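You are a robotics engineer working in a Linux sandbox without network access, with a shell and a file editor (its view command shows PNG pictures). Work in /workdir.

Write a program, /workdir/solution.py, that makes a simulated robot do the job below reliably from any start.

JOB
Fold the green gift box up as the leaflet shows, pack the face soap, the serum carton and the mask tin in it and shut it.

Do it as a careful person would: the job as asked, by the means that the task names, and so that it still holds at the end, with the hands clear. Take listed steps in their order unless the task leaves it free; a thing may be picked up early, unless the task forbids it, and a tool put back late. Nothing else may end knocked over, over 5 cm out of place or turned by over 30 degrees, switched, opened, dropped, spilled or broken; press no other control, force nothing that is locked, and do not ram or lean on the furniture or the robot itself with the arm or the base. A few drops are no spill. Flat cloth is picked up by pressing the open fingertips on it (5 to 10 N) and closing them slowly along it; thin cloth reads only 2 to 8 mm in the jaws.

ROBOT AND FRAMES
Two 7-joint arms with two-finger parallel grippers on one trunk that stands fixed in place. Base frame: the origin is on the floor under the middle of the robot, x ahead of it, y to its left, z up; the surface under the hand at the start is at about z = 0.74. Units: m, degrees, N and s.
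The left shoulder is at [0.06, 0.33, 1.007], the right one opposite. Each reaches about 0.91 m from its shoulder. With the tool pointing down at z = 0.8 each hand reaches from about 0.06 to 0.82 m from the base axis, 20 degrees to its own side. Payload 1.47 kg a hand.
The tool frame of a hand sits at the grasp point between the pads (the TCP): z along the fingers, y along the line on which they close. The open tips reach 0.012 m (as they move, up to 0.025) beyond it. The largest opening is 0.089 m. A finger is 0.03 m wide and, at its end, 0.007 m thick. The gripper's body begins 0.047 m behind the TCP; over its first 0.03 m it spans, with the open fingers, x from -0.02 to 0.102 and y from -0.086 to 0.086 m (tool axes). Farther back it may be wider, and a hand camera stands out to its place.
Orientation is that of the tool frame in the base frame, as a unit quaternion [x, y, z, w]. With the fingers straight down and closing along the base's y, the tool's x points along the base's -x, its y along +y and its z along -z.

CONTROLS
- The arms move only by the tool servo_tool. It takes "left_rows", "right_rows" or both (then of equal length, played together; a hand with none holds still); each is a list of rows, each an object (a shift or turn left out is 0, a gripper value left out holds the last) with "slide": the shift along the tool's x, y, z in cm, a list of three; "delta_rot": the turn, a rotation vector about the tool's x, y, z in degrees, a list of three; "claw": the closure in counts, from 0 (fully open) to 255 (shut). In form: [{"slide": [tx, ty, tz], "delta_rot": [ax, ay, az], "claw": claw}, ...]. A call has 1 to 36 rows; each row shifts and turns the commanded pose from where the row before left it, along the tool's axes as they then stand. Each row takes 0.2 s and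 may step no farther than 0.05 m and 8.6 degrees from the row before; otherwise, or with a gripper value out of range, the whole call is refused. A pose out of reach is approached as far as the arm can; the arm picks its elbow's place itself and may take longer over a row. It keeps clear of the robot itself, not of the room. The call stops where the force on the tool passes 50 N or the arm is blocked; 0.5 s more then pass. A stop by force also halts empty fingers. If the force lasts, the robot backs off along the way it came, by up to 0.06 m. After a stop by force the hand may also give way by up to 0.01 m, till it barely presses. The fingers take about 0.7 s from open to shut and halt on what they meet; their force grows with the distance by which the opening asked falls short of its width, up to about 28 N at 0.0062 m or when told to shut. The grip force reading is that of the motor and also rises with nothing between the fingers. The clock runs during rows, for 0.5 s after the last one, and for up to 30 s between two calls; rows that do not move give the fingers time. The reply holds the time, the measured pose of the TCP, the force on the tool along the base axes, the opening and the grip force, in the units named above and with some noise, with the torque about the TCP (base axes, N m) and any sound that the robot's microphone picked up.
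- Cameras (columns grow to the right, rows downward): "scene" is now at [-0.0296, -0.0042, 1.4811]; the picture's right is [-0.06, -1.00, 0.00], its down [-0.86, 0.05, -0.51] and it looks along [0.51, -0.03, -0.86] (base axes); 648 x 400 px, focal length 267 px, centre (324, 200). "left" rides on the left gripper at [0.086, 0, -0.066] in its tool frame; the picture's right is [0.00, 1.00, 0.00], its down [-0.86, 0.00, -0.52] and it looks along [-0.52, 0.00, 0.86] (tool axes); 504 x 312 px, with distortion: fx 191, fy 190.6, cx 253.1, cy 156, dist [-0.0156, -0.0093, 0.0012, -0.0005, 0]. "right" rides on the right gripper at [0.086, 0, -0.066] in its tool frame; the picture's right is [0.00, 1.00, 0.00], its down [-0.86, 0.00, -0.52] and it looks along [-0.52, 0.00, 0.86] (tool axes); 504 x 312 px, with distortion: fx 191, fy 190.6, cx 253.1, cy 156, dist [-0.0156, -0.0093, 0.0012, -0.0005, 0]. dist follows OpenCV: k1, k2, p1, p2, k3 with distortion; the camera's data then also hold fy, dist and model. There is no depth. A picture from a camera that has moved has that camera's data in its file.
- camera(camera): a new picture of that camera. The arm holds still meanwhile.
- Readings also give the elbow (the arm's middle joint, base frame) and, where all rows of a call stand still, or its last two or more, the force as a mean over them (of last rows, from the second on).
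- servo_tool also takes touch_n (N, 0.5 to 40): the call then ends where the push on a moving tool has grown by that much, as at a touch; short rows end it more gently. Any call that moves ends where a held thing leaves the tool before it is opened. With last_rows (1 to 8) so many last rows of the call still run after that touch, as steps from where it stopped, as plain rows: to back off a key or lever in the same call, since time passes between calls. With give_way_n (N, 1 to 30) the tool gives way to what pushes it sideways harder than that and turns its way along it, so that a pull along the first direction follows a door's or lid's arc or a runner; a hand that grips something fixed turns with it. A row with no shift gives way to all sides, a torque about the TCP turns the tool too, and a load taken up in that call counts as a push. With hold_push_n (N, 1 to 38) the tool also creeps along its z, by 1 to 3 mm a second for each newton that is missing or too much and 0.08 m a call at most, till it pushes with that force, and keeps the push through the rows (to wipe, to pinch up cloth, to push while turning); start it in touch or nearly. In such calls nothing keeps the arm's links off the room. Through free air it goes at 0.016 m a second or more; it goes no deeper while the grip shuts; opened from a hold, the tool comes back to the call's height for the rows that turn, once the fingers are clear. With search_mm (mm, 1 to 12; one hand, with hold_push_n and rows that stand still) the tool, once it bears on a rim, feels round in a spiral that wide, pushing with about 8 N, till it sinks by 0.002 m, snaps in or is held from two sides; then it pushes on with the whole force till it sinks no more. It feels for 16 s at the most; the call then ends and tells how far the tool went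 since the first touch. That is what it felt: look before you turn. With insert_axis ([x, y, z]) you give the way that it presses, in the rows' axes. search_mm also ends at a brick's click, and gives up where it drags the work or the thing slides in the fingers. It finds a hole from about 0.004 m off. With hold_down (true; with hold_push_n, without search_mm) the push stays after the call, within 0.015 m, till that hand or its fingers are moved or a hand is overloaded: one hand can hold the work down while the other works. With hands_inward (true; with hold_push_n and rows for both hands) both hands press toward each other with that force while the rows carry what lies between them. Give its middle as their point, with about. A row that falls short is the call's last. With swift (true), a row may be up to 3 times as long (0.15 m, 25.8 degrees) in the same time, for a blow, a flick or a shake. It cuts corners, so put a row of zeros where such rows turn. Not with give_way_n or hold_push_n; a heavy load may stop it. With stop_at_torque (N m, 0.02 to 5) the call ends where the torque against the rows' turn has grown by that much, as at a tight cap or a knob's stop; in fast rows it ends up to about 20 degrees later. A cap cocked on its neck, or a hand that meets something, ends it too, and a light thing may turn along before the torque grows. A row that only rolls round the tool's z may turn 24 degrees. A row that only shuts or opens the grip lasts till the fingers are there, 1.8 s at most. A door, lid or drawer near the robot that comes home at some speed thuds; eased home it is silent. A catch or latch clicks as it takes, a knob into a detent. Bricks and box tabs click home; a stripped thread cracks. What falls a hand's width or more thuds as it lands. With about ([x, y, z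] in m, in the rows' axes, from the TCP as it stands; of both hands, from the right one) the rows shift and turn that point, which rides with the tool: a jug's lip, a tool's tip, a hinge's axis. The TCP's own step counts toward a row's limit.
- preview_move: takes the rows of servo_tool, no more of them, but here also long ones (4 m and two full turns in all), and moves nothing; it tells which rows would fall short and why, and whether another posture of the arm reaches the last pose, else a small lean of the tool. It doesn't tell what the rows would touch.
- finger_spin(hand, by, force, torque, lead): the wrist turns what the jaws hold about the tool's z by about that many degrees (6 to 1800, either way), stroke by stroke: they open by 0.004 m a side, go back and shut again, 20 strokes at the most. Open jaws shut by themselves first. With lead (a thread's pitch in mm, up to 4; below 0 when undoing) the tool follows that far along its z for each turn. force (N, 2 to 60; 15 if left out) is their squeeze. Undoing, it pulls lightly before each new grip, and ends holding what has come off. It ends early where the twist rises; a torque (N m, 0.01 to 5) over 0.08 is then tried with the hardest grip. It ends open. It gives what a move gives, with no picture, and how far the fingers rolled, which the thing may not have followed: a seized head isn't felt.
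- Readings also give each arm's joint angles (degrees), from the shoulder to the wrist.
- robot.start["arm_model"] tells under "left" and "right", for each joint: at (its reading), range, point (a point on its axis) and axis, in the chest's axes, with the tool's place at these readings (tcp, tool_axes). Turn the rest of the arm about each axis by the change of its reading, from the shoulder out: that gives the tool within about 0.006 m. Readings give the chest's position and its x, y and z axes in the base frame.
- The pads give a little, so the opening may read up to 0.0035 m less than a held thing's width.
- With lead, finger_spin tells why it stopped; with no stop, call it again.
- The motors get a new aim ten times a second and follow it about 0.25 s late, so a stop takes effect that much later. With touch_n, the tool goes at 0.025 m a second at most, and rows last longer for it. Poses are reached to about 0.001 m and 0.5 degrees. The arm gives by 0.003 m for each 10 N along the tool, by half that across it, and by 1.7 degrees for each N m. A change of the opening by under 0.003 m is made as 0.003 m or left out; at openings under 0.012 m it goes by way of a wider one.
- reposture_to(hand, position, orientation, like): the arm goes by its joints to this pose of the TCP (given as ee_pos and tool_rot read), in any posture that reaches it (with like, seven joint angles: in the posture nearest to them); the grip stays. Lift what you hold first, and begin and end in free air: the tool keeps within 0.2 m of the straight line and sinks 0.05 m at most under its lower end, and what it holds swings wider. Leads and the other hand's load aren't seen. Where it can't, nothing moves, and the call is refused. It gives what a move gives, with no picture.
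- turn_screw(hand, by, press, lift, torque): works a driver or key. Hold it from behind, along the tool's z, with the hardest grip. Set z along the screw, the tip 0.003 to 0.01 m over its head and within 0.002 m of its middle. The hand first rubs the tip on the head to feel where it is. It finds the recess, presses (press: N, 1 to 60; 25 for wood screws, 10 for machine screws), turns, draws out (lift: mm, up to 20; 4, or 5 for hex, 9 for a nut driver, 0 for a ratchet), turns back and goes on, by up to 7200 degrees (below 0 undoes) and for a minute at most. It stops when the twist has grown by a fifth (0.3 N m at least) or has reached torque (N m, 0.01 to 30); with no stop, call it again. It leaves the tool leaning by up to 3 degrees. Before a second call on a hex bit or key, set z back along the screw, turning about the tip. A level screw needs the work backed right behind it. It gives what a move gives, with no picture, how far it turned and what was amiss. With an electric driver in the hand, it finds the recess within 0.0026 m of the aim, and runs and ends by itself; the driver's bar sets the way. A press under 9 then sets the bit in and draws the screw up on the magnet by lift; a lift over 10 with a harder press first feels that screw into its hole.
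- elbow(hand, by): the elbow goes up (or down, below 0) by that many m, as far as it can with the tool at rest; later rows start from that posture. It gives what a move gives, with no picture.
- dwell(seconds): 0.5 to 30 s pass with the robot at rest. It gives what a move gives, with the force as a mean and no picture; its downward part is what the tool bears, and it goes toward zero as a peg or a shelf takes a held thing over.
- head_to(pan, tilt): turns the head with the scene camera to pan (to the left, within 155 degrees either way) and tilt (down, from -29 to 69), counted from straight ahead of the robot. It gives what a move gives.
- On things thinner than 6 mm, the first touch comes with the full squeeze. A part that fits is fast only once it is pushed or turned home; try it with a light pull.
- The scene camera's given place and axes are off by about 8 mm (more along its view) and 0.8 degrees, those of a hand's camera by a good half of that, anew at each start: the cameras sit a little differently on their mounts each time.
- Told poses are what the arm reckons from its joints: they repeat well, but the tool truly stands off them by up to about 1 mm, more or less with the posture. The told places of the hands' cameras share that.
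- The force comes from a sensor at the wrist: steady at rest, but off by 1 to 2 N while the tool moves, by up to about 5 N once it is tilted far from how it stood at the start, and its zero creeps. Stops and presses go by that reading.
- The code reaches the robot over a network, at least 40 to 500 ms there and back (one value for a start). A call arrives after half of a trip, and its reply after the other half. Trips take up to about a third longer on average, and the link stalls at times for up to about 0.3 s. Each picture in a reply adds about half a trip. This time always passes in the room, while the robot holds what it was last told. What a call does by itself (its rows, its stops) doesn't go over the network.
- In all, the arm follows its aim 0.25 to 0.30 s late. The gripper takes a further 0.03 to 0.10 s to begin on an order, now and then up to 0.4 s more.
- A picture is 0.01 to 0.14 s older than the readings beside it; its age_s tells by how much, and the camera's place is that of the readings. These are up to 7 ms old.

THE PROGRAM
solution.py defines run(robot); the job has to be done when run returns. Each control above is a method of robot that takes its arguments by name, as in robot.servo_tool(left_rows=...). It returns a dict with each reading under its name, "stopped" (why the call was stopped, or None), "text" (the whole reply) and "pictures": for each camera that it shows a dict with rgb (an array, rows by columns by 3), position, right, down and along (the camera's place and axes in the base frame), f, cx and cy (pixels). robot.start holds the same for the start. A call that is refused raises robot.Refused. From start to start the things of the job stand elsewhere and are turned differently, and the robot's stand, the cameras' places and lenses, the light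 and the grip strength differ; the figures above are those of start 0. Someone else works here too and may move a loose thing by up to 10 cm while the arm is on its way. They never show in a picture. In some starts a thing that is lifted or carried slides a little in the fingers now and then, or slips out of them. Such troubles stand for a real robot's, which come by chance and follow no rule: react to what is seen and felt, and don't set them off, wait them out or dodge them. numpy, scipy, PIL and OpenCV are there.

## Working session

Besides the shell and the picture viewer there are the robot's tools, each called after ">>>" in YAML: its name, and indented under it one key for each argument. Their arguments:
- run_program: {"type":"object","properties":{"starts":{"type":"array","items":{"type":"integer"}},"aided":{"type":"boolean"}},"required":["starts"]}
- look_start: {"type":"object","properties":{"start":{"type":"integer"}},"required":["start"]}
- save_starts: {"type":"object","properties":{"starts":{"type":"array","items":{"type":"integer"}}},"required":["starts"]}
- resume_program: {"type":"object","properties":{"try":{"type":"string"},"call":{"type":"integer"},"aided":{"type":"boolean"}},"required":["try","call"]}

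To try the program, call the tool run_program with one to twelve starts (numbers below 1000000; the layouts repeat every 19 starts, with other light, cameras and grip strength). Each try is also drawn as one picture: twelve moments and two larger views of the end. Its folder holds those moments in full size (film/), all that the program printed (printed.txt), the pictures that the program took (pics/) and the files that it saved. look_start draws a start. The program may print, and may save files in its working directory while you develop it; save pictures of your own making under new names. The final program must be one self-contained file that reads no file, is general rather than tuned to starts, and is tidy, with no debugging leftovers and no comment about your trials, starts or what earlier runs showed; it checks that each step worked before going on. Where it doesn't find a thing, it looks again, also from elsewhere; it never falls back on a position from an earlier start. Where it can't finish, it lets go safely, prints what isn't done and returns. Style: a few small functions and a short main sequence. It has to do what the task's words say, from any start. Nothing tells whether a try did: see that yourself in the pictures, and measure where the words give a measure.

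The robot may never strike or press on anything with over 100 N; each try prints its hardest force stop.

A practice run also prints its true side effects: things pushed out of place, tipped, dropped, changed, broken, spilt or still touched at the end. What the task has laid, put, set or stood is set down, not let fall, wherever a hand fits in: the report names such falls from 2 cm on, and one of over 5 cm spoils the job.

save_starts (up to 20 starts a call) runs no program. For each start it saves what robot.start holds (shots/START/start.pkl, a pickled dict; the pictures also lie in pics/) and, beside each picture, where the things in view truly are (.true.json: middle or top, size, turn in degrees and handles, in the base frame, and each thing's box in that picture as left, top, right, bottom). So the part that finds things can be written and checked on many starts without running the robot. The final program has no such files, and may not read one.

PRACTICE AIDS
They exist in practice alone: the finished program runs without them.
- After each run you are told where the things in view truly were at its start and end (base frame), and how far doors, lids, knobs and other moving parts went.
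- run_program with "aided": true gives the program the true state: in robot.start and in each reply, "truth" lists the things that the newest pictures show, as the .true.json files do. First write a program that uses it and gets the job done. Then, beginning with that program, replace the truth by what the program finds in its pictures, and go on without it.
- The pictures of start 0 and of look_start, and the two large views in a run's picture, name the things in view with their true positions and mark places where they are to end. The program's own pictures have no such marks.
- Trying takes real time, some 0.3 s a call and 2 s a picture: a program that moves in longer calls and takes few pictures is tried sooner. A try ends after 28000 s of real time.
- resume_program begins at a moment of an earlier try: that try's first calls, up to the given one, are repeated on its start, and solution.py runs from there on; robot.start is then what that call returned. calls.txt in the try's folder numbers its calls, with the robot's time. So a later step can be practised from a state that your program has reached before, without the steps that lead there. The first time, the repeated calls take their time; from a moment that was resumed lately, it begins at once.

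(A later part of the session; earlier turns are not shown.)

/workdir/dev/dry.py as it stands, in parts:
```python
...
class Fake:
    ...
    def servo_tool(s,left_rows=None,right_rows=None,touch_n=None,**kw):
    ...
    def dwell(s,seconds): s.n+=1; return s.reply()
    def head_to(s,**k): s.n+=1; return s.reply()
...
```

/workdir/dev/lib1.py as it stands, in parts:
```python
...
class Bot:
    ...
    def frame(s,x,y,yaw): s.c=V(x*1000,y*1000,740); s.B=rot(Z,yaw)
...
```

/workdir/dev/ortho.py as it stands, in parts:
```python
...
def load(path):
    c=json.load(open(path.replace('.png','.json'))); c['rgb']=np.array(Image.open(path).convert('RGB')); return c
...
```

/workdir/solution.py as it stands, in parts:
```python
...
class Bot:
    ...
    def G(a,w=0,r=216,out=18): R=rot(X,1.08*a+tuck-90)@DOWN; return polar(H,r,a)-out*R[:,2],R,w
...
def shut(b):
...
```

View /workdir/tmp/a.png

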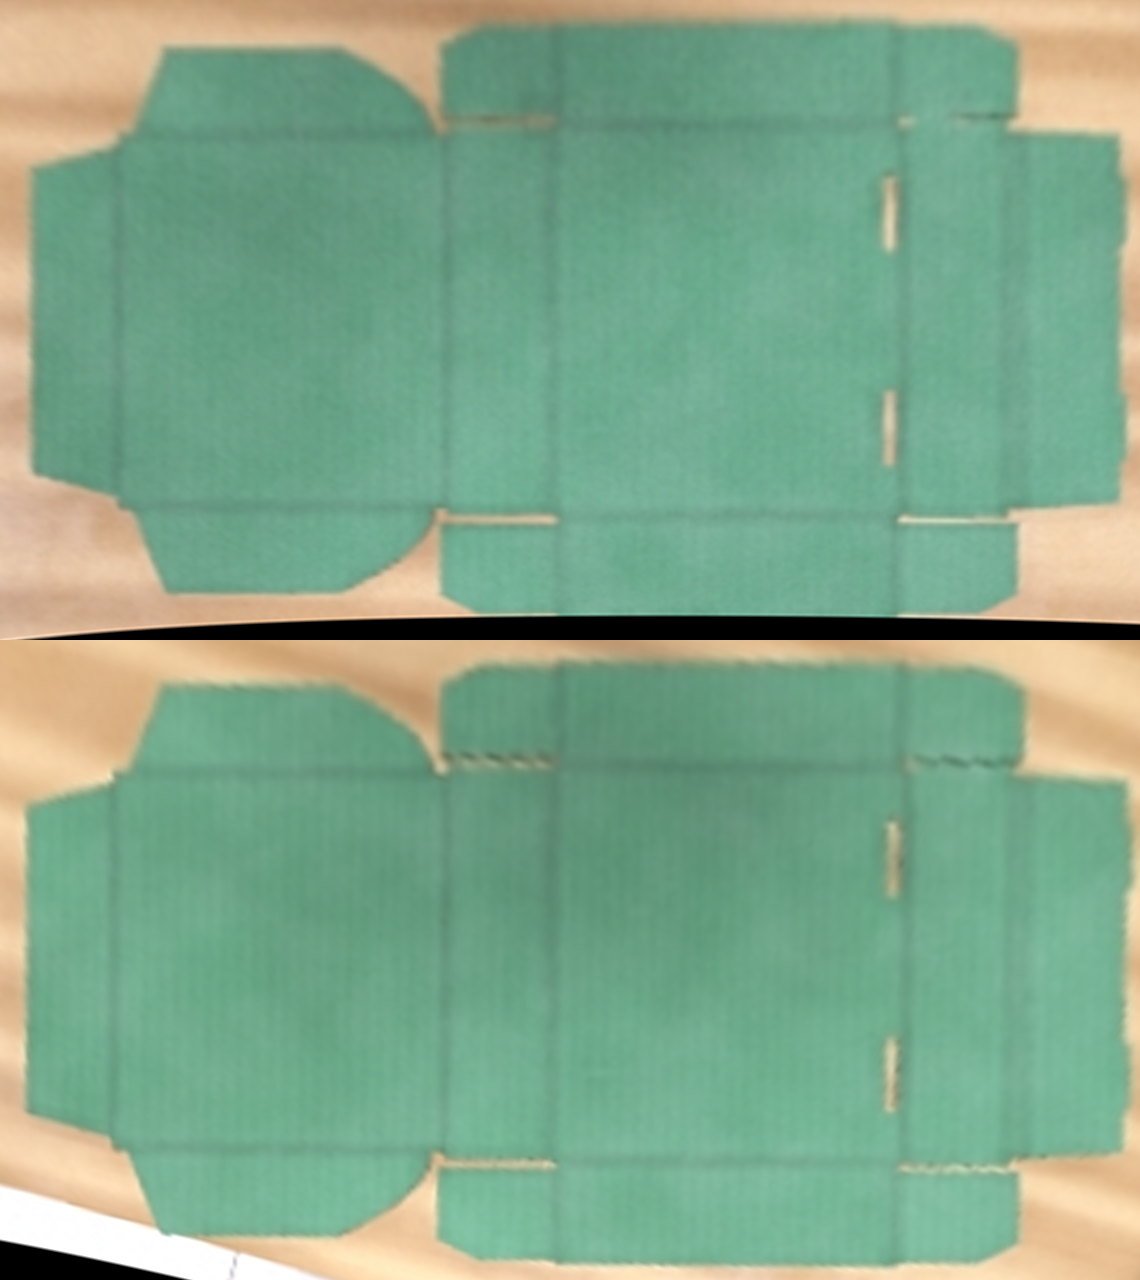

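```bash
cd /workdir/dev; cat > p1_base.py <<'E'
"""Fold the gift box, pack the three goods in it and shut it.

Lengths are in mm and angles in degrees. The box frame has its origin on the table under the
middle of the box's floor, with u away from the robot, v toward the lid and z up.
"""
import re

import cv2
import numpy as np
from scipy.ndimage import map_coordinates
from scipy.optimize import least_squares
from scipy.spatial.transform import Rotation

X, Y, Z = np.eye(3)
SIDE = {"left": 1, "right": -1}
FULL_OPENING = 88.7
FINGER_HALF = np.array([15.5, 5.0])        # half the end of the shut fingers, along the tool's x and y
COMPLIANCE = np.array([0.68, 0.68, 0.3])   # mm per N along the tool's axes


class Setback(Exception):
    """A step went wrong and may be tried again."""


class Unfinished(Exception):
    """A step could not be done."""


def turn(axis, angle):
    return Rotation.from_rotvec(np.multiply(axis, angle), degrees=True).as_matrix()


def cos_sin(angle):
    return np.cos(np.radians(angle)), np.sin(np.radians(angle))


class Frame:
    """A frame that lies on the table."""

    def __init__(self, x, y, z, yaw):
        self.origin, self.yaw, self.axes = np.array([x, y, z], float), yaw, turn(Z, yaw)

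    def to_base(self, points):
        return np.asarray(points, float) @ self.axes.T + self.origin

    def from_base(self, points):
        return (points - self.origin) @ self.axes

E
cat > p2_arms.py <<'E'

# ---------------------------------------------------------------- arms

def waypoint(point, yaw=0, lean=0, roll=0, width=0):
    """Fingertip place, the turn away from pointing down (about z, u, v in this order), opening."""
    return np.array([*point, yaw, lean, roll, width], float)


def shifted(way, shift):
    return way + waypoint(shift)


def tool_axes(yaw, lean, roll):
    return Rotation.from_euler("zxy", [yaw, lean, roll], degrees=True).as_matrix() * [-1, 1, -1]


def tip_length(width):
    """How far the fingertips reach beyond the TCP."""
    return np.interp(width, [0, 7, 20, 44, 67, FULL_OPENING], [24.5, 25, 25.4, 23.6, 19.3, 12.3])


def tip_height(axes):
    """Height of the middle of the shut fingers' end when its lowest corner touches."""
    return FINGER_HALF @ np.abs(axes[2, :2])


class Arms:
    """Moves the fingertips through waypoints given in `frame`."""

    def __init__(self, robot, frame):
        self.robot, self.frame, self.reading = robot, frame, robot.start
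        self.command = {hand: self.measured(hand) for hand in SIDE}
        self.opening = {hand: self.width(hand) for hand in SIDE}
        self.clicks = 0

    def measured(self, hand):
        return (1000 * np.array(self.reading[hand + "_ee_pos"]),
                Rotation.from_quat(self.reading[hand + "_tool_rot"]).as_matrix())

    def width(self, hand):
        return 1000 * self.reading[hand + "_width"]

    def force(self, hand):
        return np.array(self.reading[hand + "_ft_force"]) @ self.frame.axes

    def as_waypoint(self, hand, pose):
        tcp, axes = pose
        tilt = Rotation.from_matrix(self.frame.axes.T @ axes * [-1, 1, -1])
        yaw, lean, roll = tilt.as_euler("zxy", degrees=True)
        yaw = SIDE[hand] * ((SIDE[hand] * yaw + 75) % 360 - 75)
        tip = self.frame.from_base(tcp + axes[:, 2] * tip_length(self.opening[hand]))
        return waypoint(tip, yaw, lean, roll, self.opening[hand])

    def aim(self, hand):
        return self.as_waypoint(hand, self.command[hand])

    def where(self, hand):
        return self.as_waypoint(hand, self.measured(hand))

    def divide(self, hand, way, step):
        """The way as (TCP, axes, opening) in the base frame, one for each row."""
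        poses, last = [], self.aim(hand)
        for goal in way:
            change = goal - last
            count = max(1, np.linalg.norm(change[:3]) / step, np.linalg.norm(change[3:6]) / 8)
            for now in np.linspace(last, goal, int(np.ceil(count - 1e-6)) + 1)[1:]:
                axes = self.frame.axes @ tool_axes(*now[3:6])
                poses.append((self.frame.to_base(now[:3]) - axes[:, 2] * tip_length(now[6]), axes, goal[6]))
            last = goal
        return poses

    def row_to(self, hand, tcp, axes, width):
        place, stand = self.command[hand]
        slide = (tcp - place) @ stand
        slide *= 49.5 / max(np.linalg.norm(slide), 49.5)
        spin = Rotation.from_matrix(stand.T @ axes).as_rotvec(degrees=True)
        spin *= 8.55 / max(np.linalg.norm(spin), 8.55)
        self.command[hand] = place + stand @ slide, stand @ turn(spin, 1)
        row = {"slide": (slide / 10).tolist(), "delta_rot": spin.tolist()}
        if abs(width - self.opening[hand]) > 0.5:
            row["claw"] = int(np.clip(round(255 * (1 - width / FULL_OPENING)), 0, 255))
            self.opening[hand] = width
        return row

    def note(self, reading):
        self.reading = reading
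        self.clicks += sum(line.count("click") for line in re.findall("heard:.*", reading["text"]))
        for hand in SIDE:
            if reading["stopped"] or hand + " hand out of reach" in reading["text"]:
                self.command[hand] = self.measured(hand)

    def move(self, ways, step=35, **options):
        """Moves one or both hands. Returns whether a touch (touch_n) ended the move."""
        poses = {hand: self.divide(hand, way, step) for hand, way in ways.items()}
        count, done = max(map(len, poses.values())), 0
        while done < count:
            rest = {hand: [(*self.command[hand], self.opening[hand])] for hand in SIDE}
            rows = {hand + "_rows": [self.row_to(hand, *way[min(i, len(way) - 1)])
                                     for i in range(done, min(done + 36, count))]
                    for hand, way in poses.items()}
            self.note(self.robot.servo_tool(**rows, **options))
            emptied = re.search(r"row (\d+).*held thing left", self.reading["text"])
            if emptied:   # also reported when fingers come off the card: go on from that row
                poses = {**rest, **poses}
                self.opening.update({hand: self.width(hand) for hand in ways})
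                done += int(emptied[1]) - 1
            elif self.reading["stopped"]:
                if "touch_n" in options:
                    return True
                raise Setback(self.reading["stopped"])
            else:
                done += 36
        return False

    def go(self, hand, way, **options):
        return self.move({hand: way}, **options)

    def wait(self, seconds):
        self.note(self.robot.dwell(seconds=seconds))

    def approach(self, hand, goal, height=100):
        """Turns the hand where it is, clear of the other, and brings it over the goal."""
        turned, over = self.aim(hand), goal.copy()
        turned[3], turned[6], over[2] = goal[3], goal[6], height
        self.go(hand, [turned, over])

    def press(self, hand, spot, push):
        """Sets the shut fingers on the surface at `spot` and bears on it with the force `push`."""
        axes = tool_axes(*spot[3:6])
        spot = shifted(spot, Z * tip_height(axes))
        self.go(hand, [shifted(spot, 5 * Z)] * 3)
        unloaded = self.force(hand)
        self.go(hand, [shifted(spot, axes @ (COMPLIANCE * 0.7 * push[2] * axes[2]))] * 3, step=6)
        for _ in range(3):
            missing = push + self.force(hand) - unloaded
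            if np.abs(missing).max() < 2.5:
                break
            self.go(hand, [shifted(self.aim(hand), axes @ (COMPLIANCE * (missing @ axes)))] * 3)

    def park(self, *hands):
        """Takes the load off the hands, lifts them and draws them aside."""
        ways = {}
        for hand in hands or SIDE:
            here = self.where(hand)
            aside = waypoint((0, 50 + 330 * SIDE[hand], 200), here[3], -15 * SIDE[hand], 0, here[6])
            ways[hand] = [here, shifted(here, 4 * Z), shifted(here, Z * max(4, 110 - here[2])), aside]
        self.move(ways)

E
cat > p3_sight.py <<'E'

# ---------------------------------------------------------------- the box as the cameras see it

def blank_panels():
    """Each panel of the flat blank: its parent, a point on its crease, its way out, its outline."""
    def across(*half):
        return [*half, *[(-u, v) for u, v in reversed(half)]]

    panels = {
        "floor": (None, (0, 0), (0, 1), across((96.5, -86.6), (96.5, 86.6))),
        "front wall": ("floor", (0, -86.6), (0, -1), across((96, -137.5), (96, -86.6))),
        "wall top": ("front wall", (0, -137.5), (0, -1), across((92, -144.4), (92, -137.5))),
        "inner wall": ("wall top", (0, -144.4), (0, -1), across((88, -195), (92, -144.4))),
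        "back wall": ("floor", (0, 86.6), (0, 1), across((96, 86.6), (96, 137.6))),
        "lid": ("back wall", (0, 137.6), (0, 1), across((92.1, 137.6), (92.1, 301))),
        "tuck": ("lid", (0, 301), (0, 1), across((87, 301), (77, 346)))}
    side = [(96.5, -83.2), (147.5, -83.2), (147.5, 83.2), (96.5, 83.2)]
    ear = [(99, 83.2), (146, 83.2), (146, 124), (136, 144), (99, 144)]
    wing = [(92.1, 142), (108, 150), (119.5, 163), (136, 191), (136, 280), (92.1, 296)]
    for place, s in ("near", -1), ("far", 1):
        panels[f"{place} side"] = "floor", (96.5 * s, 0), (s, 0), np.multiply(side, (s, 1))
        panels[f"{place} wing"] = "lid", (92.1 * s, 0), (s, 0), np.multiply(wing, (s, 1))
        for end, t in ("front", -1), ("back", 1):
            panels[f"{place} {end} ear"] = f"{place} side", (0, 83.2 * t), (0, t), np.multiply(ear, (s, t))
    return panels


PANELS = blank_panels()


def panel_faces(folds, eye):
    """Outline of the face that each panel turns to `eye`, with the creases bent by `folds`."""
    poses, faces = {None: (np.eye(3), 1.5 * Z)}, {}
    for name, (parent, crease, out, outline) in PANELS.items():
        axes, origin = poses[parent]
        bend = turn(np.cross([*out, 0], Z), folds.get(name, 0))
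        axes, origin = poses[name] = axes @ bend, origin + axes @ (np.eye(3) - bend)[:, :2] @ crease
        corners = outline @ axes[:, :2].T + origin
        faces[name] = corners + 1.5 * axes[:, 2] * np.sign((eye - corners[0]) @ axes[:, 2])
    return faces


class View:
    """A picture, with the error of its camera's mount: a shift and a turn in the camera's axes."""

    def __init__(self, picture, mount):
        self.picture, self.mount = picture, mount
        self.eye = 1000 * np.array(picture["position"])
        self.rgb = cv2.GaussianBlur(np.asarray(picture["rgb"], np.float32), (0, 0), 0.6)
        red, green, blue = np.moveaxis(self.rgb / (self.rgb.sum(2, keepdims=True) + 10), 2, 0)
        self.card = np.float32((green - red > 0.05) & (green > blue))
        self.wood = np.float32((red - blue > 0.05) & (red > green) & (green > blue))
        self.greenness = self.rgb[..., 1] - self.rgb[..., 0]

    def project(self, points):
        lens = self.picture
        axes = np.array([lens["right"], lens["down"], lens["along"]]).T
        seen = ((points - self.eye) @ axes - self.mount[:3]) @ turn(self.mount[3:], 1)
        x, y = np.moveaxis(np.clip(seen[..., :2] / np.maximum(seen[..., 2:], 1), -1.7, 1.7), -1, 0)
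        k1, k2, p1, p2, k3 = lens.get("dist", [0] * 5)
        r = x * x + y * y
        gain = 1 + k1 * r + k2 * r ** 2 + k3 * r ** 3
        x, y = (x * gain + 2 * p1 * x * y + p2 * (r + 2 * x * x),
                y * gain + 2 * p2 * x * y + p1 * (r + 2 * y * y))
        return np.stack([lens["f"] * x + lens["cx"], lens.get("fy", lens["f"]) * y + lens["cy"]], -1)


def sample(image, pixels):
    return map_coordinates(image, [pixels[..., 1], pixels[..., 0]], order=1)


def table_grid(height, cell):
    """Points over the work area; rows run along the base's x, columns along its y."""
    x, y = np.meshgrid(np.arange(50, 950, cell), np.arange(-600, 800, cell), indexing="ij")
    return np.dstack([x, y, np.full(x.shape, height)])


def rim_points(corners, spacing=6):
    """Points along an outline and the direction of the edge at each."""
    points, directions = [], []
    for a, b in zip(corners, np.roll(corners, -1, 0)):
        length = np.linalg.norm(b - a)
        for along in np.arange(spacing / 2, length - 2, spacing):
            points.append(a + (b - a) * along / length)
            directions.append((b - a) / length)
    return np.array(points), np.array(directions)


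def silhouette(view, frame, folds):
    """The box's area in the picture, points on its border and their outward normals there."""
    area, points, normals = np.zeros(view.card.shape, np.uint8), [], []
    for face in panel_faces(folds, frame.from_base(view.eye)).values():
        rim, directions = rim_points(face)
        pixels = view.project(frame.to_base(rim))
        normal = (view.project(frame.to_base(rim + directions)) - pixels)[:, ::-1] * (1, -1)
        normal *= np.sign(np.sum(normal * (pixels - pixels.mean(0)), 1, keepdims=True))
        points.append(rim)
        normals.append(normal / (np.linalg.norm(normal, axis=1, keepdims=True) + 1e-9))
        cv2.fillPoly(area, [np.int32(np.round(16 * view.project(frame.to_base(face))))], 1, shift=4)
    area, points, normals = np.float32(area), np.vstack(points), np.vstack(normals)
    pixels = view.project(frame.to_base(points))
    outer = np.all([sample(area, pixels + gap * normals) < 0.1 for gap in (2, 3.5)], 0)
    return area, points[outer], normals[outer]


def find_border(view, frame, folds, span):
    """Border points of the model with the pixels, within `span`, where card meets table."""
    _, points, normals = silhouette(view, frame, folds)
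    pixels = view.project(frame.to_base(points))
    offsets = np.arange(-span, span + 0.01, 0.125)[:, None, None]
    drop = (sample(view.greenness, pixels + (offsets - 0.8) * normals)
            - sample(view.greenness, pixels + (offsets + 0.8) * normals))
    drop *= (sample(view.card, pixels + (offsets - 2) * normals) > 0.7)
    drop *= (sample(view.wood, pixels + (offsets + 2.5) * normals) > 0.7)
    weight = np.maximum(drop - 0.6 * drop.max(0), 0)[..., None]
    found = drop.max(0) > 12
    edge = pixels + normals * (weight * offsets).sum(0) / (weight.sum(0) + 1e-9)
    return points[found], normals[found], edge[found]


def fit_box(views, frame, folds, spans, mounts=()):
    """Fits the box's place, and the given camera mounts, to the views.

    Returns the frame and how many border points agree with it.
    """
    def unpack(x):
        for mount, values in zip(mounts, x[3:].reshape(-1, 6)):
            mount[:] = values
        return Frame(*x[:2], frame.origin[2], x[2])

    def misses(x):
        box = unpack(x)
        return np.concatenate([np.sum((view.project(box.to_base(points)) - edge) * normals, 1)
                               for view, (points, normals, edge) in zip(views, borders)])

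    x = np.concatenate([frame.origin[:2], [frame.yaw], *mounts])
    trust = np.concatenate([[0.01] * 3, *[[0.1] * 3 + [1] * 3] * len(mounts)])
    for span in spans:
        borders = [find_border(view, unpack(x), folds, span) for view in views]
        prior = np.concatenate([x[:3], np.zeros(len(x) - 3)])
        x = least_squares(lambda x: np.append(misses(x), trust * (x - prior)), x,
                          loss="cauchy", f_scale=max(0.4, span / 5), diff_step=1e-5).x
    return unpack(x), np.sum(np.abs(misses(x)) < 0.8)


def search_box(view, frame, folds, cell=4):
    """Where on the table the box's silhouette, as seen at `frame`, matches the picture best."""
    grid = table_grid(frame.origin[2], cell)
    seen = sample(view.card - view.wood, view.project(grid))
    area = silhouette(view, frame, folds)[0]
    x, y = np.meshgrid(np.arange(-320, 321, cell), np.arange(-320, 421, cell), indexing="ij")
    best = []
    for yaw in np.arange(-50, 51, 2.5):
        points = frame.to_base(np.dstack([x, y, 0 * x]) @ turn(Z, yaw))
        shape = sample(area, view.project(points))
        shape = 2 * shape - cv2.dilate(shape, np.ones((9, 9)))
        score = cv2.filter2D(seen, -1, shape, anchor=(320 // cell, 320 // cell), borderType=cv2.BORDER_CONSTANT)
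        best.append((score.max(), *grid.reshape(-1, 3)[score.argmax()], yaw))
    return Frame(*max(best)[1:])


def free_place(view, frame, folds, room, wish, cell=5):
    """The place nearest to `wish` at which the rectangle `room` (u, u, v, v) is bare table."""
    grid = table_grid(frame.origin[2], cell)
    box = cv2.dilate(silhouette(view, frame, folds)[0], np.ones((7, 7)))
    taken = np.float32(sample(np.maximum(view.wood, box), view.project(grid)) < 0.5)
    near, far, right, left = np.array(room) // cell
    blocked = cv2.boxFilter(taken, -1, (left - right, far - near), anchor=(-right, -near), normalize=False)
    cost = blocked + 0.5 * np.abs(grid[..., :2] - wish).sum(2)
    return Frame(*grid.reshape(-1, 3)[cost.argmin()], 0)

E
cat > vtest0.py <<'E'
import time,pickle
exec(open('p1_base.py').read()+open('p3_sight.py').read())
from PIL import Image
BP=np.load('boxposes.npy'); out=[]
for i in range(19):
    st=pickle.load(open(f'../shots/{i}/start.pkl','rb'))
    v=View(st['pictures']['scene'],np.zeros(6)); t=time.time()
    f=search_box(v,Frame(450,150,740,0),{}); t1=time.time()
    g,n=fit_box([v],f,{},(5,2)); t2=time.time()
    tr=np.array([*BP[i,:2]*1000,np.degrees(BP[i,2])])
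    p=free_place(v,g,{},(-175,220,-240,150),(420,150)); q=free_place(v,g,{},(-100,100,-105,150),(p.origin[0],20))
    print(i,np.round([*f.origin[:2],f.yaw]-tr,1),np.round([*g.origin[:2],g.yaw]-tr,1),n,'%.2f %.2f'%(t1-t,t2-t1),p.origin[:2],q.origin[:2])
E
python3 vtest0.py
```

```text
0 [ 9.9 -1.   0.5] [10.5 -2.3 -0.2] 226 0.55 0.04 [410. 150.] [410.  20.]
1 [ 4.   2.3 -0.7] [6.3 1.1 0.2] 218 0.51 0.05 [420. 230.] [420.  95.]
2 [28.7 -0.3  1.1] [25.2  0.4  0.5] 208 0.53 0.05 [535. 185.] [535.  50.]
3 [-9.   7.8 -1.2] [-5.8  7.2 -0. ] 219 0.52 0.05 [410. 150.] [410.  20.]
4 [9.2 9.1 0.8] [ 7.2  7.7 -0.2] 235 0.54 0.04 [470. 240.] [470.  90.]
5 [ 5.7  4.8 -0.3] [7.7 6.8 0.1] 238 0.51 0.04 [420. 225.] [420.  80.]
6 [ 4.8 -8.  -0.3] [ 3.  -8.3 -0.5] 184 0.53 0.05 [420. 150.] [420.  20.]
7 [ 1.4 -4.7 -0.1] [ 0.1 -5.6 -0.7] 236 0.52 0.05 [465. 150.] [465.  20.]
8 [-1.6 25.1 -0.3] [-3.4 24.  -1.1] 207 0.53 0.05 [395. 185.] [395.  50.]
9 [-1.4 -4.   1.4] [-3.2 -6.6  0.5] 167 0.55 0.06 [460. 150.] [460.  20.]
10 [-4.  -9.  -0.8] [-4.6 -6.6 -0. ] 111 0.58 0.06 [420. 150.] [420.  20.]
11 [ 6.3 -4.6 -1.1] [ 4.8 -3.2 -0.8] 222 0.62 0.06 [420. 180.] [420.  45.]
12 [-3.3 19.  -0.7] [-1.2 16.1  0. ] 224 0.58 0.06 [420. 210.] [420.  75.]
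13 [ 3.2 -5.4  0.3] [ 2.6 -5.2 -0.7] 215 0.58 0.06 [420. 210.] [420.  70.]
14 [-15.5   5.2  -0.5] [-14.6   8.7  -0.2] 125 0.58 0.07 [420. 290.] [420. 150.]
15 [-15.3   4.   -0.8] [-10.9   5.3   0.1] 120 0.57 0.06 [420. 150.] [420.  20.]
16 [-12.9  -6.4  -0.4] [ -8.4 -13.   -0.2] 99 0.55 0.06 [420. 105.] [420.  20.]
17 [ 1.4  5.4 -0.9] [ 2.2  5.  -0.9] 191 0.56 0.06 [370. 230.] [370.  85.]
18 [-13.4 -12.5  -1. ] [ -8.9 -20.4   0.2] 107 0.55 0.06 [425. 240.] [425. 105.]
```

```bash
cd /workdir/dev; cat > p4_job.py <<'E'

class Workplace:
    """The arms, the cameras and what is known of the box: its frame (the arms') and its folds."""

    def __init__(self, robot):
        self.robot, self.folds = robot, {}
        self.arms = Arms(robot, Frame(420, 0, 740, 0))
        self.mounts = {camera: np.zeros(6) for camera in ("scene", *SIDE)}
        self.scene = None

    def view(self, camera):
        return View(self.robot.camera(camera=camera)["pictures"][camera], self.mounts[camera])

    def locate(self):
        """Finds the box anew, with the hands' cameras too if need be. Returns how far it has moved."""
        known, self.scene = self.arms.frame, self.view("scene")
        views, guesses = [self.scene], (known, search_box(self.scene, known, self.folds))
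        for camera in (*SIDE, None):
            frame, agreeing = max((fit_box(views, guess, self.folds, (4, 2, 1.5)) for guess in guesses),
                                  key=lambda fit: fit[1])
            if agreeing >= 30:
                self.arms.frame = frame
                return np.linalg.norm(frame.origin - known.origin) + 2 * abs(frame.yaw - known.yaw)
            if camera:
                views.append(self.view(camera))
        raise Setback("the box is not to be seen")

    def hold(self, hand, spot, push):
        """Holds the box down at `spot` and makes sure of where it then lies."""
        self.arms.approach(hand, spot)
        self.locate()
        self.arms.approach(hand, spot)
        self.arms.press(hand, spot, np.array(push, float))
        if self.locate() > 12:
            raise Setback("the box has moved")

    def is_folded(self, panel, least):
        return True


def attempt(work, name, step, *args, tries=3):
    """Runs a step until its check passes. A step returns that check; the hands go aside for it."""
    for _ in range(tries):
        try:
            check = step(work, *args)
            work.arms.park()
            work.locate()
            if check():
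                return
            print(f"{name}: not done yet")
        except Setback as setback:
            print(f"{name}: {setback}")
            work.arms.park()
    raise Unfinished(name)


# ---------------------------------------------------------------- finding and squaring the blank

def survey(work):
    """Finds the blank, the table's height and, from views all round, the errors of the cameras."""
    arms = work.arms
    work.note_head = work.robot.head_to(pan=10, tilt=58)
    arms.park()
    work.mounts = {camera: np.zeros(6) for camera in work.mounts}
    scene = work.view("scene")
    blank = search_box(scene, Frame(420, 150, arms.frame.origin[2], 0), {})
    arms.frame = Frame(*blank.origin, 0)
    arms.approach("left", waypoint(30 * Z, lean=-10))
    arms.go("left", [waypoint(30 * Z, lean=-10)])
    if not arms.go("left", [waypoint(-30 * Z, lean=-10)], step=4, touch_n=3):
        raise Setback("no table under the hand")
    height = blank.origin[2] + arms.where("left")[2] - tip_height(tool_axes(0, -10, 0)) - 3
    arms.go("left", [waypoint(100 * Z)])
    views = []
    for yaw in 0, 90, 180:
        arms.move({hand: [waypoint((0, 150 * s - 30, 150), yaw * s, -8 * s)] for hand, s in SIDE.items()})
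        views += [work.view(hand) for hand in SIDE]
    arms.park()
    scene = work.view("scene")
    blank = search_box(scene, Frame(*blank.origin[:2], height, 0), {})
    blank = fit_box(views, blank, {}, (25, 12, 6))[0]
    blank = fit_box(views, blank, {}, (6, 3, 2), [work.mounts[hand] for hand in SIDE])[0]
    arms.frame, agreeing = fit_box(views + [scene], blank, {}, (12, 6, 3, 2), list(work.mounts.values()))
    return lambda: agreeing > 400


def square_blank(work):
    """Drags the blank under two fingers until it lies square to the robot with room all round."""
    arms, spots = work.arms, {"left": (0, 220, 3), "right": (0, 0, 3)}
    goal = free_place(work.scene, arms.frame, {}, (-175, 220, -240, 150), (420, 150))

    def gaps():
        return {hand: arms.frame.from_base(goal.to_base(spot)) - spot for hand, spot in spots.items()}

    for _ in range(6):
        widest = max(map(np.linalg.norm, gaps().values()))
        if widest < 8:
            break
        # The card follows the fingers by a little over half of their way.
        pull = {hand: gap * min(1, 100 / widest) for hand, gap in gaps().items()}
        start = {hand: waypoint(spots[hand] - 0.4 * pull[hand], -arms.frame.yaw, -15 * s)
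                 for hand, s in SIDE.items()}
        arms.move({hand: [shifted(start[hand], 90 * Z)] for hand in SIDE})
        if work.locate() > 12:
            continue
        arms.move({hand: [shifted(start[hand], 8 * Z)] * 2 for hand in SIDE})
        arms.move({hand: [shifted(start[hand], -2.5 * Z)] * 3 + [shifted(start[hand], 1.8 * pull[hand] - 2.5 * Z)]
                   for hand in SIDE}, step=12)
        arms.move({hand: [shifted(arms.aim(hand), 90 * Z)] for hand in SIDE})
        work.locate()
    return lambda: max(map(np.linalg.norm, gaps().values())) < 20


# ---------------------------------------------------------------- folding

def lift_flap(arms, hand, crease, out, length, yaw):
    """Raises a flap off the table by pushing hard on its cut edge while going up.

    Returns a function that gives waypoints for the finger's inner corner at a distance
    outward from the crease and a height, tilted outward and leaning sideways.
    """
    crease, out, push = np.array([*crease, 0.0]), np.array([*out, 0.0]), 18

    def finger(reach, z, tilt=-4, lean=0):
        angles = yaw, lean - tilt * out[1], tilt * out[0]
        axes = tool_axes(*angles)
        corner = FINGER_HALF[0] * axes[:, 0] * np.sign(axes[:, 0] @ out) + FINGER_HALF[1] * abs(axes[2, 1]) * Z
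        return waypoint(crease + reach * out + z * Z + corner, *angles)

    def arc(angle, share, lower=0):
        cos, sin = cos_sin(angle)
        return finger(length * cos - bite * share, table + length * sin - lower)

    arms.approach(hand, finger(length + 9, 0))
    arms.go(hand, [finger(length + 9, 5)] * 3)
    unloaded, table = arms.force(hand), 0
    for _ in range(4):
        table -= 1.5
        arms.go(hand, [finger(length + 9, table)] * 3)
        support = (arms.force(hand) - unloaded)[2]
        if support > 1:
            break
    table += (support - 2.5) * COMPLIANCE[2]
    bite = 0.7 * push
    for _ in range(4):
        arms.go(hand, [arc(0, 1)] * 3, step=4)
        missing = push - (arms.force(hand) - unloaded) @ out
        if missing < 2:
            break
        bite += 0.8 * missing
    else:
        raise Setback("the finger missed the flap's edge")
    offset = (arms.where(hand) - finger(length, 0))[:3] @ out
    crease, bite = crease + offset * out, bite + offset
    # The first lift leaves the flap a little raised, so that the second gets well under its edge.
    arms.go(hand, [arc(*at) for at in ((4, 1), (8, 1), (13, 1), (18, 1), (24, 0.9), (30, 0.8), (35, 0.7))])
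    arms.go(hand, [arc(25, 0.5), arc(15, 0), finger(length + 3, 6), finger(length + 3, 1.5)], step=8)
    lower = length * cos_sin(10)[1] + table - 1.5
    arms.go(hand, [arc(*at, lower) for at in ((10, 1), (10, 1), (15, 1), (20, 1), (26, 0.9), (32, 0.8),
                                               (38, 0.6), (45, 0.4))], step=6)
    return finger


def fold_side(work, place, s):
    """Folds a side wall right down on to the floor, from where it springs back upright."""
    arms, (hand, holder) = work.arms, tuple(SIDE)[::s]
    work.hold(holder, waypoint((-12 * s, -10 * s, 3), -90 * s, 35 * s), (8 * s, 0, -33))
    finger = lift_flap(arms, hand, (96.5 * s, 25 * s), (s, 0), 51, 0)
    lean = -25 * s
    arms.go(hand, [finger(20, 35, 8, lean / 2), finger(0, 37, 20, lean), finger(-15, 34, 20, lean)], step=8)
    arms.go(hand, [finger(*at, 0, lean) for at in ((-30, 30), (-40, 17), (-44, 8), (-44, 8), (-30, 34),
                                                   (-10, 40), (-30, 30), (-44, 8), (-44, 8))], step=12)
    arms.wait(4)
    arms.go(hand, [finger(-38, 35, 0, lean), finger(-10, 55, 20, lean), finger(20, 70, 20, lean)], step=20)
    work.folds[f"{place} side"] = 90
    return lambda: work.is_folded(f"{place} side", 75)


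def fold_ear(work, place, s, end, t):
    """Sweeps an ear round, low down, until it lies along its side wall; it springs back square."""
    arms, (hand, holder) = work.arms, tuple(SIDE)[::t]

    def finger(inward, onward, z=14, tilt=0):
        return waypoint((s * (96.5 - inward), t * (83.2 + onward), z), 0, -25 * t, -tilt * s)

    work.hold(holder, waypoint((0, -52 * t, 3), -90 * t, 35 * t), (0, 0, -20))
    arms.approach(hand, finger(-68, 45, tilt=16))
    arms.go(hand, [finger(-68, 45, tilt=16)])
    arms.go(hand, [finger(-20, 48, tilt=6)] + [finger(*at) for at in (
        (0, 45), (25, 32), (42, 5), (46, -20), (42, -33), (32, -37), (32, -37))], step=15)
    arms.wait(1.5)
    arms.go(hand, [finger(46, -25), finger(44, 0), finger(42, 25), finger(42, 35, 90)], step=25)
    work.folds[f"{place} {end} ear"] = 88
    return lambda: work.is_folded(f"{place} {end} ear", 70)


def raise_front(work):
    """Raises the front wall and bends the inner wall over the ears, to set the three creases."""
    arms = work.arms
    work.hold("left", waypoint((0, 55, 3), 90, -35), (0, -4, -30))
    finger = lift_flap(arms, "right", (0, -138), (0, -1), 57, -90)
    over = ((-112, 62, 30), (-97, 76, 30), (-72, 80, 28), (-55, 70, 22), (-47, 54, 15), (-47, 42, 15), (-50, 33, 15))
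    back = ((-45, 55, 15), (-50, 85, 25), (-90, 115, 35), (-170, 110, 45))
    arms.go("right", [finger(30, 35, 5), finger(15, 38, 15)]
            + [waypoint((0, v, z), 0, lean) for v, z, lean in over], step=15)
    arms.go("right", [waypoint((0, v, z), 0, lean) for v, z, lean in back], step=20)
    work.folds.update({"front wall": 45, "wall top": 10, "inner wall": 56})
    return lambda: work.is_folded("front wall", 25)


def roll_front(work):
    """Takes the front wall astride, squeezes it round the ears and presses its tabs home."""
    arms = work.arms

    def jaws(v, z, lean, width=50):   # (v, z) is the tip of the inner finger
        cos, sin = cos_sin(lean)
        return waypoint((-35, v - width / 2 * cos, z - width / 2 * sin), 0, lean, 0, width)

    def closing(width):
        lean = np.interp(width, [18, 22.4, 28.5, 37.3, 47.4], [0, 10, 20, 30, 40])
        cos, sin = cos_sin(lean)
        return jaws(-88.5 + width * cos, 18 + width * sin, lean, width)

    def squeeze(width):
        return [waypoint((-35, -82.7, 16), width=width)] * 3

    work.hold("left", waypoint((0, 55, 3), 90, -35), (0, -4, -30))
    arms.approach("right", jaws(-150, 100, 50))
    arms.go("right", [jaws(-135, 66, 50)])
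    arms.go("right", [jaws(*at) for at in ((-116, 72, 50), (-100, 77, 50), (-83, 78, 50), (-68, 76, 50),
                                           (-56, 70, 50), (-53, 60, 45), (-51, 51, 41))], step=10)
    arms.go("right", [closing(width) for width in np.repeat(np.arange(46.5, 18, -3.5), 2)] + squeeze(0) * 2)
    work.folds.update({"front wall": 90, "wall top": 80, "inner wall": 99})

    ridge = waypoint((45, -81, 47), 124.5, -21.6, 28.2)
    here = arms.where("left")
    arms.go("left", [here, shifted(here, 4 * Z), shifted(here, 90 * Z),
                     shifted(ridge, (5, 100, 83)), shifted(ridge, 53 * Z), shifted(ridge, 21 * Z)])
    arms.go("right", squeeze(13))
    arms.go("left", [ridge] * 3, step=5)
    for deeper in range(1, 5):
        arms.go("right", squeeze(0))
        if arms.clicks >= 2:
            break
        arms.go("right", squeeze(13))
        arms.go("left", [shifted(ridge, -2 * deeper * Z)] * 3)
    arms.go("left", [shifted(ridge, 53 * Z), shifted(ridge, (5, 100, 83))])
    arms.go("right", squeeze(30) + [shifted(squeeze(30)[0], 85 * Z)])
    return lambda: arms.clicks >= 2


def slide_box(work):
    """Draws the box by its front wall toward the tray, so that both hands reach the lid."""
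    arms, grip = work.arms, waypoint((0, -83, 28), width=34)
    goal = free_place(work.scene, arms.frame, work.folds, (-100, 100, -105, 150), (arms.frame.origin[0], 20))
    arms.approach("right", grip)
    work.locate()
    arms.go("right", [shifted(grip, 72 * Z), grip] + [waypoint(grip[:3])] * 4)
    arms.frame = goal
    arms.go("right", [waypoint(grip[:3])], step=15)
    arms.go("right", [grip] * 3 + [shifted(grip, 72 * Z)])
    return lambda: np.linalg.norm(arms.frame.origin - goal.origin) < 20


def bend_flap(arms, hand, finger, length, angle, lean, seconds):
    """Bends a lifted flap on to `angle`, holds it there and lets it spring back."""
    def at(angle):
        cos, sin = cos_sin(angle)
        return finger(0.78 * length * cos + 1.5 * sin, 1.5 + 0.78 * length * sin - 1.5 * cos, 10, lean)

    arms.go(hand, [finger(0.45 * length, 0.63 * length, 4, 0.3 * lean), at(90)], step=8)
    arms.go(hand, [at(angle) for angle in np.linspace(100, angle, 5)] + [at(angle)] * 2, step=10)
    arms.wait(seconds)
    arms.go(hand, [at(angle - 25), finger(0, length + 6, 10, lean), finger(10, length + 50, 10, lean)], step=20)


def fold_wing(work, place, s):
    """Folds a wing right over: it must spring back to square or less to get past the side wall."""
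    arms, (hand, holder) = work.arms, tuple(SIDE)[::s]
    work.hold(holder, waypoint((-25 * s, 230 - 25 * s, 3), 90 - 90 * s, 35 * s), (8 * s, 0, -33))
    finger = lift_flap(arms, hand, (92 * s, 230 + 25 * s), (s, 0), 44, 90 * s - 90)
    bend_flap(arms, hand, finger, 44, 165, -20 * s, 5)
    work.folds[f"{place} wing"] = 95
    return lambda: work.is_folded(f"{place} wing", 80)


def fold_tuck(work):
    """Folds the tuck just past square: its spring against the front wall keeps the box shut."""
    work.hold("right", waypoint((-25, 205, 3), 0, 35), (0, 8, -33))
    finger = lift_flap(work.arms, "left", (0, 301), (0, 1), 45, 90)
    bend_flap(work.arms, "left", finger, 45, 100, 0, 0.5)
    work.folds["tuck"] = 53
    return lambda: work.is_folded("tuck", 35)


def about(crease, radius, angle):
    """A point in the middle plane of the box, `angle` up from the v axis about a crease (v, z)."""
    return np.array([0, *(crease + radius * np.array(cos_sin(angle)))])


BACK_CREASE, LID_CREASE = (86.6, 1.5), (86.6, 52.4)


def lid_pusher(point, lean):
    return waypoint(point + FINGER_HALF[1] * tool_axes(0, lean, 0)[:, 1], 0, lean)


def behind_lid(angle):
    return lid_pusher(about(BACK_CREASE, 190, angle), np.interp(angle, [50, 90], [-60, -40]))


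def raise_back(work):
    """Lifts lid and back wall by the tuck; they stay up far enough to be pushed from behind."""
    arms = work.arms

    def by_tuck(angle, width=0, off=22):
        lean = 1.08 * angle - 38
        point = about(BACK_CREASE, 214.4 + min(angle, 1.6), angle) - off * tool_axes(0, lean, 0)[:, 2]
        return waypoint(point, 0, lean, 0, width)

    work.hold("right", waypoint((0, -20, 3), -90, 35), (0, 0, -25))
    arms.go("left", [by_tuck(0, 40, 130), by_tuck(0, 40)] + [by_tuck(0)] * 4)
    if arms.width("left") < 1.5:
        raise Setback("the fingers missed the tuck")
    arms.go("left", [by_tuck(angle) for angle in (*range(6, 85, 6), 84, 84, 84, *range(78, 41, -6))])
    arms.go("left", [by_tuck(42, 30)] * 3 + [by_tuck(42, 30, 90)])
    work.folds.update({"back wall": 30, "tuck": 51})
    return lambda: work.is_folded("back wall", 18)


def shut_lid(work):
    """Pushes the lid over and down while the other hand steadies the box and guides the tuck in."""
    arms = work.arms

    def on_lid(rise):
        point = about(LID_CREASE, 130, 180 - rise) + about((0, 0), 1.5, 90 - rise)
        return lid_pusher(point, np.interp(rise, [20, 90], [-25, -40]))

    def on_tuck(rise, angle, radius=26):
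        point = about(about(LID_CREASE, 163.4, 180 - rise)[1:], radius, 180 - rise + angle)
        return waypoint(point - FINGER_HALF[1] * tool_axes(0, 50, 0)[:, 1] - 1.5 * Y, 0, 50)

    work.hold("right", waypoint((0, -82, 55), 0, 50), (0, 0, -10))
    arms.approach("left", shifted(behind_lid(24), 80 * Y), 150)
    arms.go("left", [shifted(behind_lid(24), 80 * Y)] + [behind_lid(angle) for angle in range(24, 91, 11)])
    arms.go("left", [on_lid(rise) for rise in range(80, 39, -10)], step=15)
    here = arms.where("right")
    arms.go("right", [here, shifted(here, 12 * Z), waypoint((0, -150, 85), 0, 50)], step=15)
    arms.go("left", [on_lid(rise) for rise in (32, 26, 20)], step=10)
    work.folds.update({"back wall": 90, "lid": 70})
    work.locate()
    arms.go("left", [on_lid(20)])
    arms.go("right", [on_tuck(20, angle) for angle in (20, 45, 65, 85, 106)], step=10)
    work.locate()
    arms.move({"left": [on_lid(rise) for rise in (18, 16, 14, 12.5)],
               "right": [on_tuck(rise, angle, radius) for rise, angle, radius in
                         ((18, 106, 26), (16, 105, 25), (14, 103, 22), (12.5, 101, 19))]})
    work.locate()
    arms.go("right", [waypoint((0, -150, 85), 0, 50)])
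    arms.go("left", [on_lid(rise) for rise in (8, 4, 0, -2)], step=5)
    arms.wait(10)
    work.folds.update({"back wall": 88, "lid": 92, "tuck": 88})
    return lambda: True


def steps():
    yield "finding the blank", survey
    yield "squaring the blank", square_blank
    ends = ("near", -1), ("far", 1)
    for place, s in ends:
        yield f"folding the {place} side", fold_side, place, s
    for end, t in ("back", 1), ("front", -1):
        for place, s in ends:
            yield f"folding the {place} {end} ear", fold_ear, place, s, end, t
    yield "raising the front wall", raise_front
    yield "locking the front wall", roll_front
    yield "bringing the box to the tray", slide_box
    for place, s in ends:
        yield f"folding the {place} wing", fold_wing, place, s
    yield "folding the tuck", fold_tuck
    yield "raising the back wall", raise_back
    yield "shutting the lid", shut_lid


def run(robot):
    work = Workplace(robot)
    try:
        for step in steps():
            attempt(work, *step)
    except Unfinished as step:
        print(f"Not done: {step}, and all that follows it.")
E
cat > hook.py <<'E'

# ------------------------------------------------ DEV HOOK
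import pickle, time, json
DRY=globals().get('DRY',False)
np.set_printoptions(suppress=True,linewidth=200)
LOG=open('log.txt','w'); G={'n':0,'T':{},'step':''}; DUMP=[]
def log(*a): print(*[np.round(x,1) if isinstance(x,(np.ndarray,float)) else x for x in a],file=LOG); LOG.flush()
KEYS=('time','left_','right_','chest','head','left joints','right joints','stops so far')
SHORT={'left side':'near side','right side':'far side','left back ear':'near back ear','right back ear':'far back ear','left front ear':'near front ear','right front ear':'far front ear','left lid wing':'near wing','right lid wing':'far wing','lid flap':'tuck'}
def tnote(r):
    T={}
    for t in r.get('truth',[]) or []:
        n=t['name'].replace('green gift box ',''); T[SHORT.get(n,n)]=t
    G['T'].update(T); return T
def tframe(T):
    g=T.get('green gift box')
    if not g: return None
    ax=[np.array(T[n]['axis'])*s for n,s in (('back wall',1),('front wall',-1),('lid',1)) if n in T and 'axis' in T[n]]
    yaw=np.degrees(np.arctan2(*np.mean(ax,0)[1::-1])) if ax else g['yaw']
    return Frame(*np.array(g['centre'][:2])*1000,740,np.clip(yaw,g['yaw']-.5,g['yaw']+.5))
def tfolds(T): return {k:t['now'] for k,t in T.items() if 'now' in t}
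class Spy:
    def __init__(s,r): s.r=r; s.start=r.start; s.Refused=r.Refused; tnote(r.start)
    def __getattr__(s,k):
        def f(**kw):
            r=getattr(s.r,k)(**kw); G['n']+=1; T=tnote(r)
            if k=='camera':
                G['now']=T
                if not DRY: DUMP.append(dict(n=G['n'],step=G['step'],cam=kw['camera'],pic={a:(cv2.imencode('.png',b)[1] if a=='rgb' else b) for a,b in r['pictures'][kw['camera']].items()},T=T,folds=dict(G['work'].folds),frame=(*G['work'].arms.frame.origin,G['work'].arms.frame.yaw),mount=G['work'].mounts[kw['camera']].copy(),
                    hands={h:(r.get(h+'_ee_pos'),r.get(h+'_tool_rot'),r.get(h+'_width')) for h in SIDE}))
            extra=' | '.join(l for l in r['text'].split('\n') if l and not l.startswith(KEYS))
            if extra and k!='camera' and not extra.startswith('stopped in row') or 'force on' in extra: log('  !',G['n'],extra[:150])
            G['last']=(k,kw)
            return r
        return f
_note=Arms.note
def note(s,r):
    _note(s,r); k,kw=G['last']
    for h in SIDE:
        F=s.force(h); e=(s.measured(h)[0]-s.command[h][0])@s.frame.axes
        if h+'_rows' in kw: log('   m',G['n'],h[0].upper(),s.where(h)[:3],'e',e,'F',F,'w',s.width(h))
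        if np.linalg.norm(F)<2 and np.linalg.norm(e)>6: log('  ! off',G['n'],h,e)
Arms.note=note
_locate=Workplace.locate
def locate(s):
    if DRY:
        s.robot.camera(camera='scene'); return 0
    known=s.arms.frame
    try: moved=_locate(s)
    except Setback:
        if not TRUTH: raise
        log('  ! locate failed'); moved=0
    t=tframe(G['now']); f=s.arms.frame
    F=tfolds(G['now']); ch={k:round(v) for k,v in F.items() if abs(v-G.setdefault('F',{}).get(k,0))>1.5}; G['F'].update({k:F[k] for k in ch})
    if t:
        log('  c',G['n'],'true',np.array([*t.origin[:2],t.yaw]),'err',np.array([*(f.origin-t.origin)[:2],f.yaw-t.yaw]),ch or '')
        if TRUTH: s.arms.frame=t; moved=np.linalg.norm(t.origin-known.origin)+2*abs(t.yaw-known.yaw)
    else: log('  c',G['n'],np.array([*f.origin,f.yaw]),ch or '')
    return moved
Workplace.locate=locate
_attempt=attempt
def attempt(work,name,*a,**k):
    G['step']=name; log('STEP',name,G['n']); _attempt(work,name,*a,**k)
_print=print
def print(*a,**k):
    _print(*a,**k)
    if 'file' not in k: log('  ! PRINT',*a)
_init=Workplace.__init__
def init(s,r): _init(s,r); G['work']=s
Workplace.__init__=init
_steps=steps
def steps():
    w=G['work']; on=not FROM
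    if FROM:
        w.robot.camera(camera='scene'); w.arms.frame=tframe(G['T']); w.folds.update(tfolds(G['T']))
        if MOUNTS: w.mounts.update({k:np.array(v,float) for k,v in MOUNTS.items()})
        w.locate()
    for st in _steps():
        on=on or st[0].startswith(FROM)
        if TO and st[0].startswith(TO): return
        if on: yield st
        if on and st[1] is survey: log('MOUNTS',json.dumps({k:np.round(v,2).tolist() for k,v in w.mounts.items()}),'z',w.arms.frame.origin[2])
_run=run
def run(robot):
    try: _run(Spy(robot))
    finally:
        if not DRY: pickle.dump(DUMP,open('dump.pkl','wb'))
E
cat > mk2.sh <<'E'
# sh mk2.sh "TRUTH=1;FROM='';TO=''"
cd /workdir/dev; cat p1_base.py p2_arms.py p3_sight.py p4_job.py > main.py; (cat main.py; echo "TRUTH=1;FROM=TO='';MOUNTS=None"; echo "$1"; cat hook.py) > ../solution.py
E
sh mk2.sh ""; python3 -c "import ast;ast.parse(open('/workdir/solution.py').read())"; grep -h "held thing\|heard" -r ../runs/03[3-8]*/log.txt | head -5; python3 - <<'E'
from scipy.spatial.transform import Rotation as R
import numpy as np
M=R.from_euler('z',40,degrees=True)*R.from_euler('y',35,degrees=True)*R.from_euler('z',90,degrees=True)
print(M.as_euler('zxy',degrees=True))
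E
```

```text
    23 heard: click, click
[124.50269355 -21.63471489  28.20866809]
```

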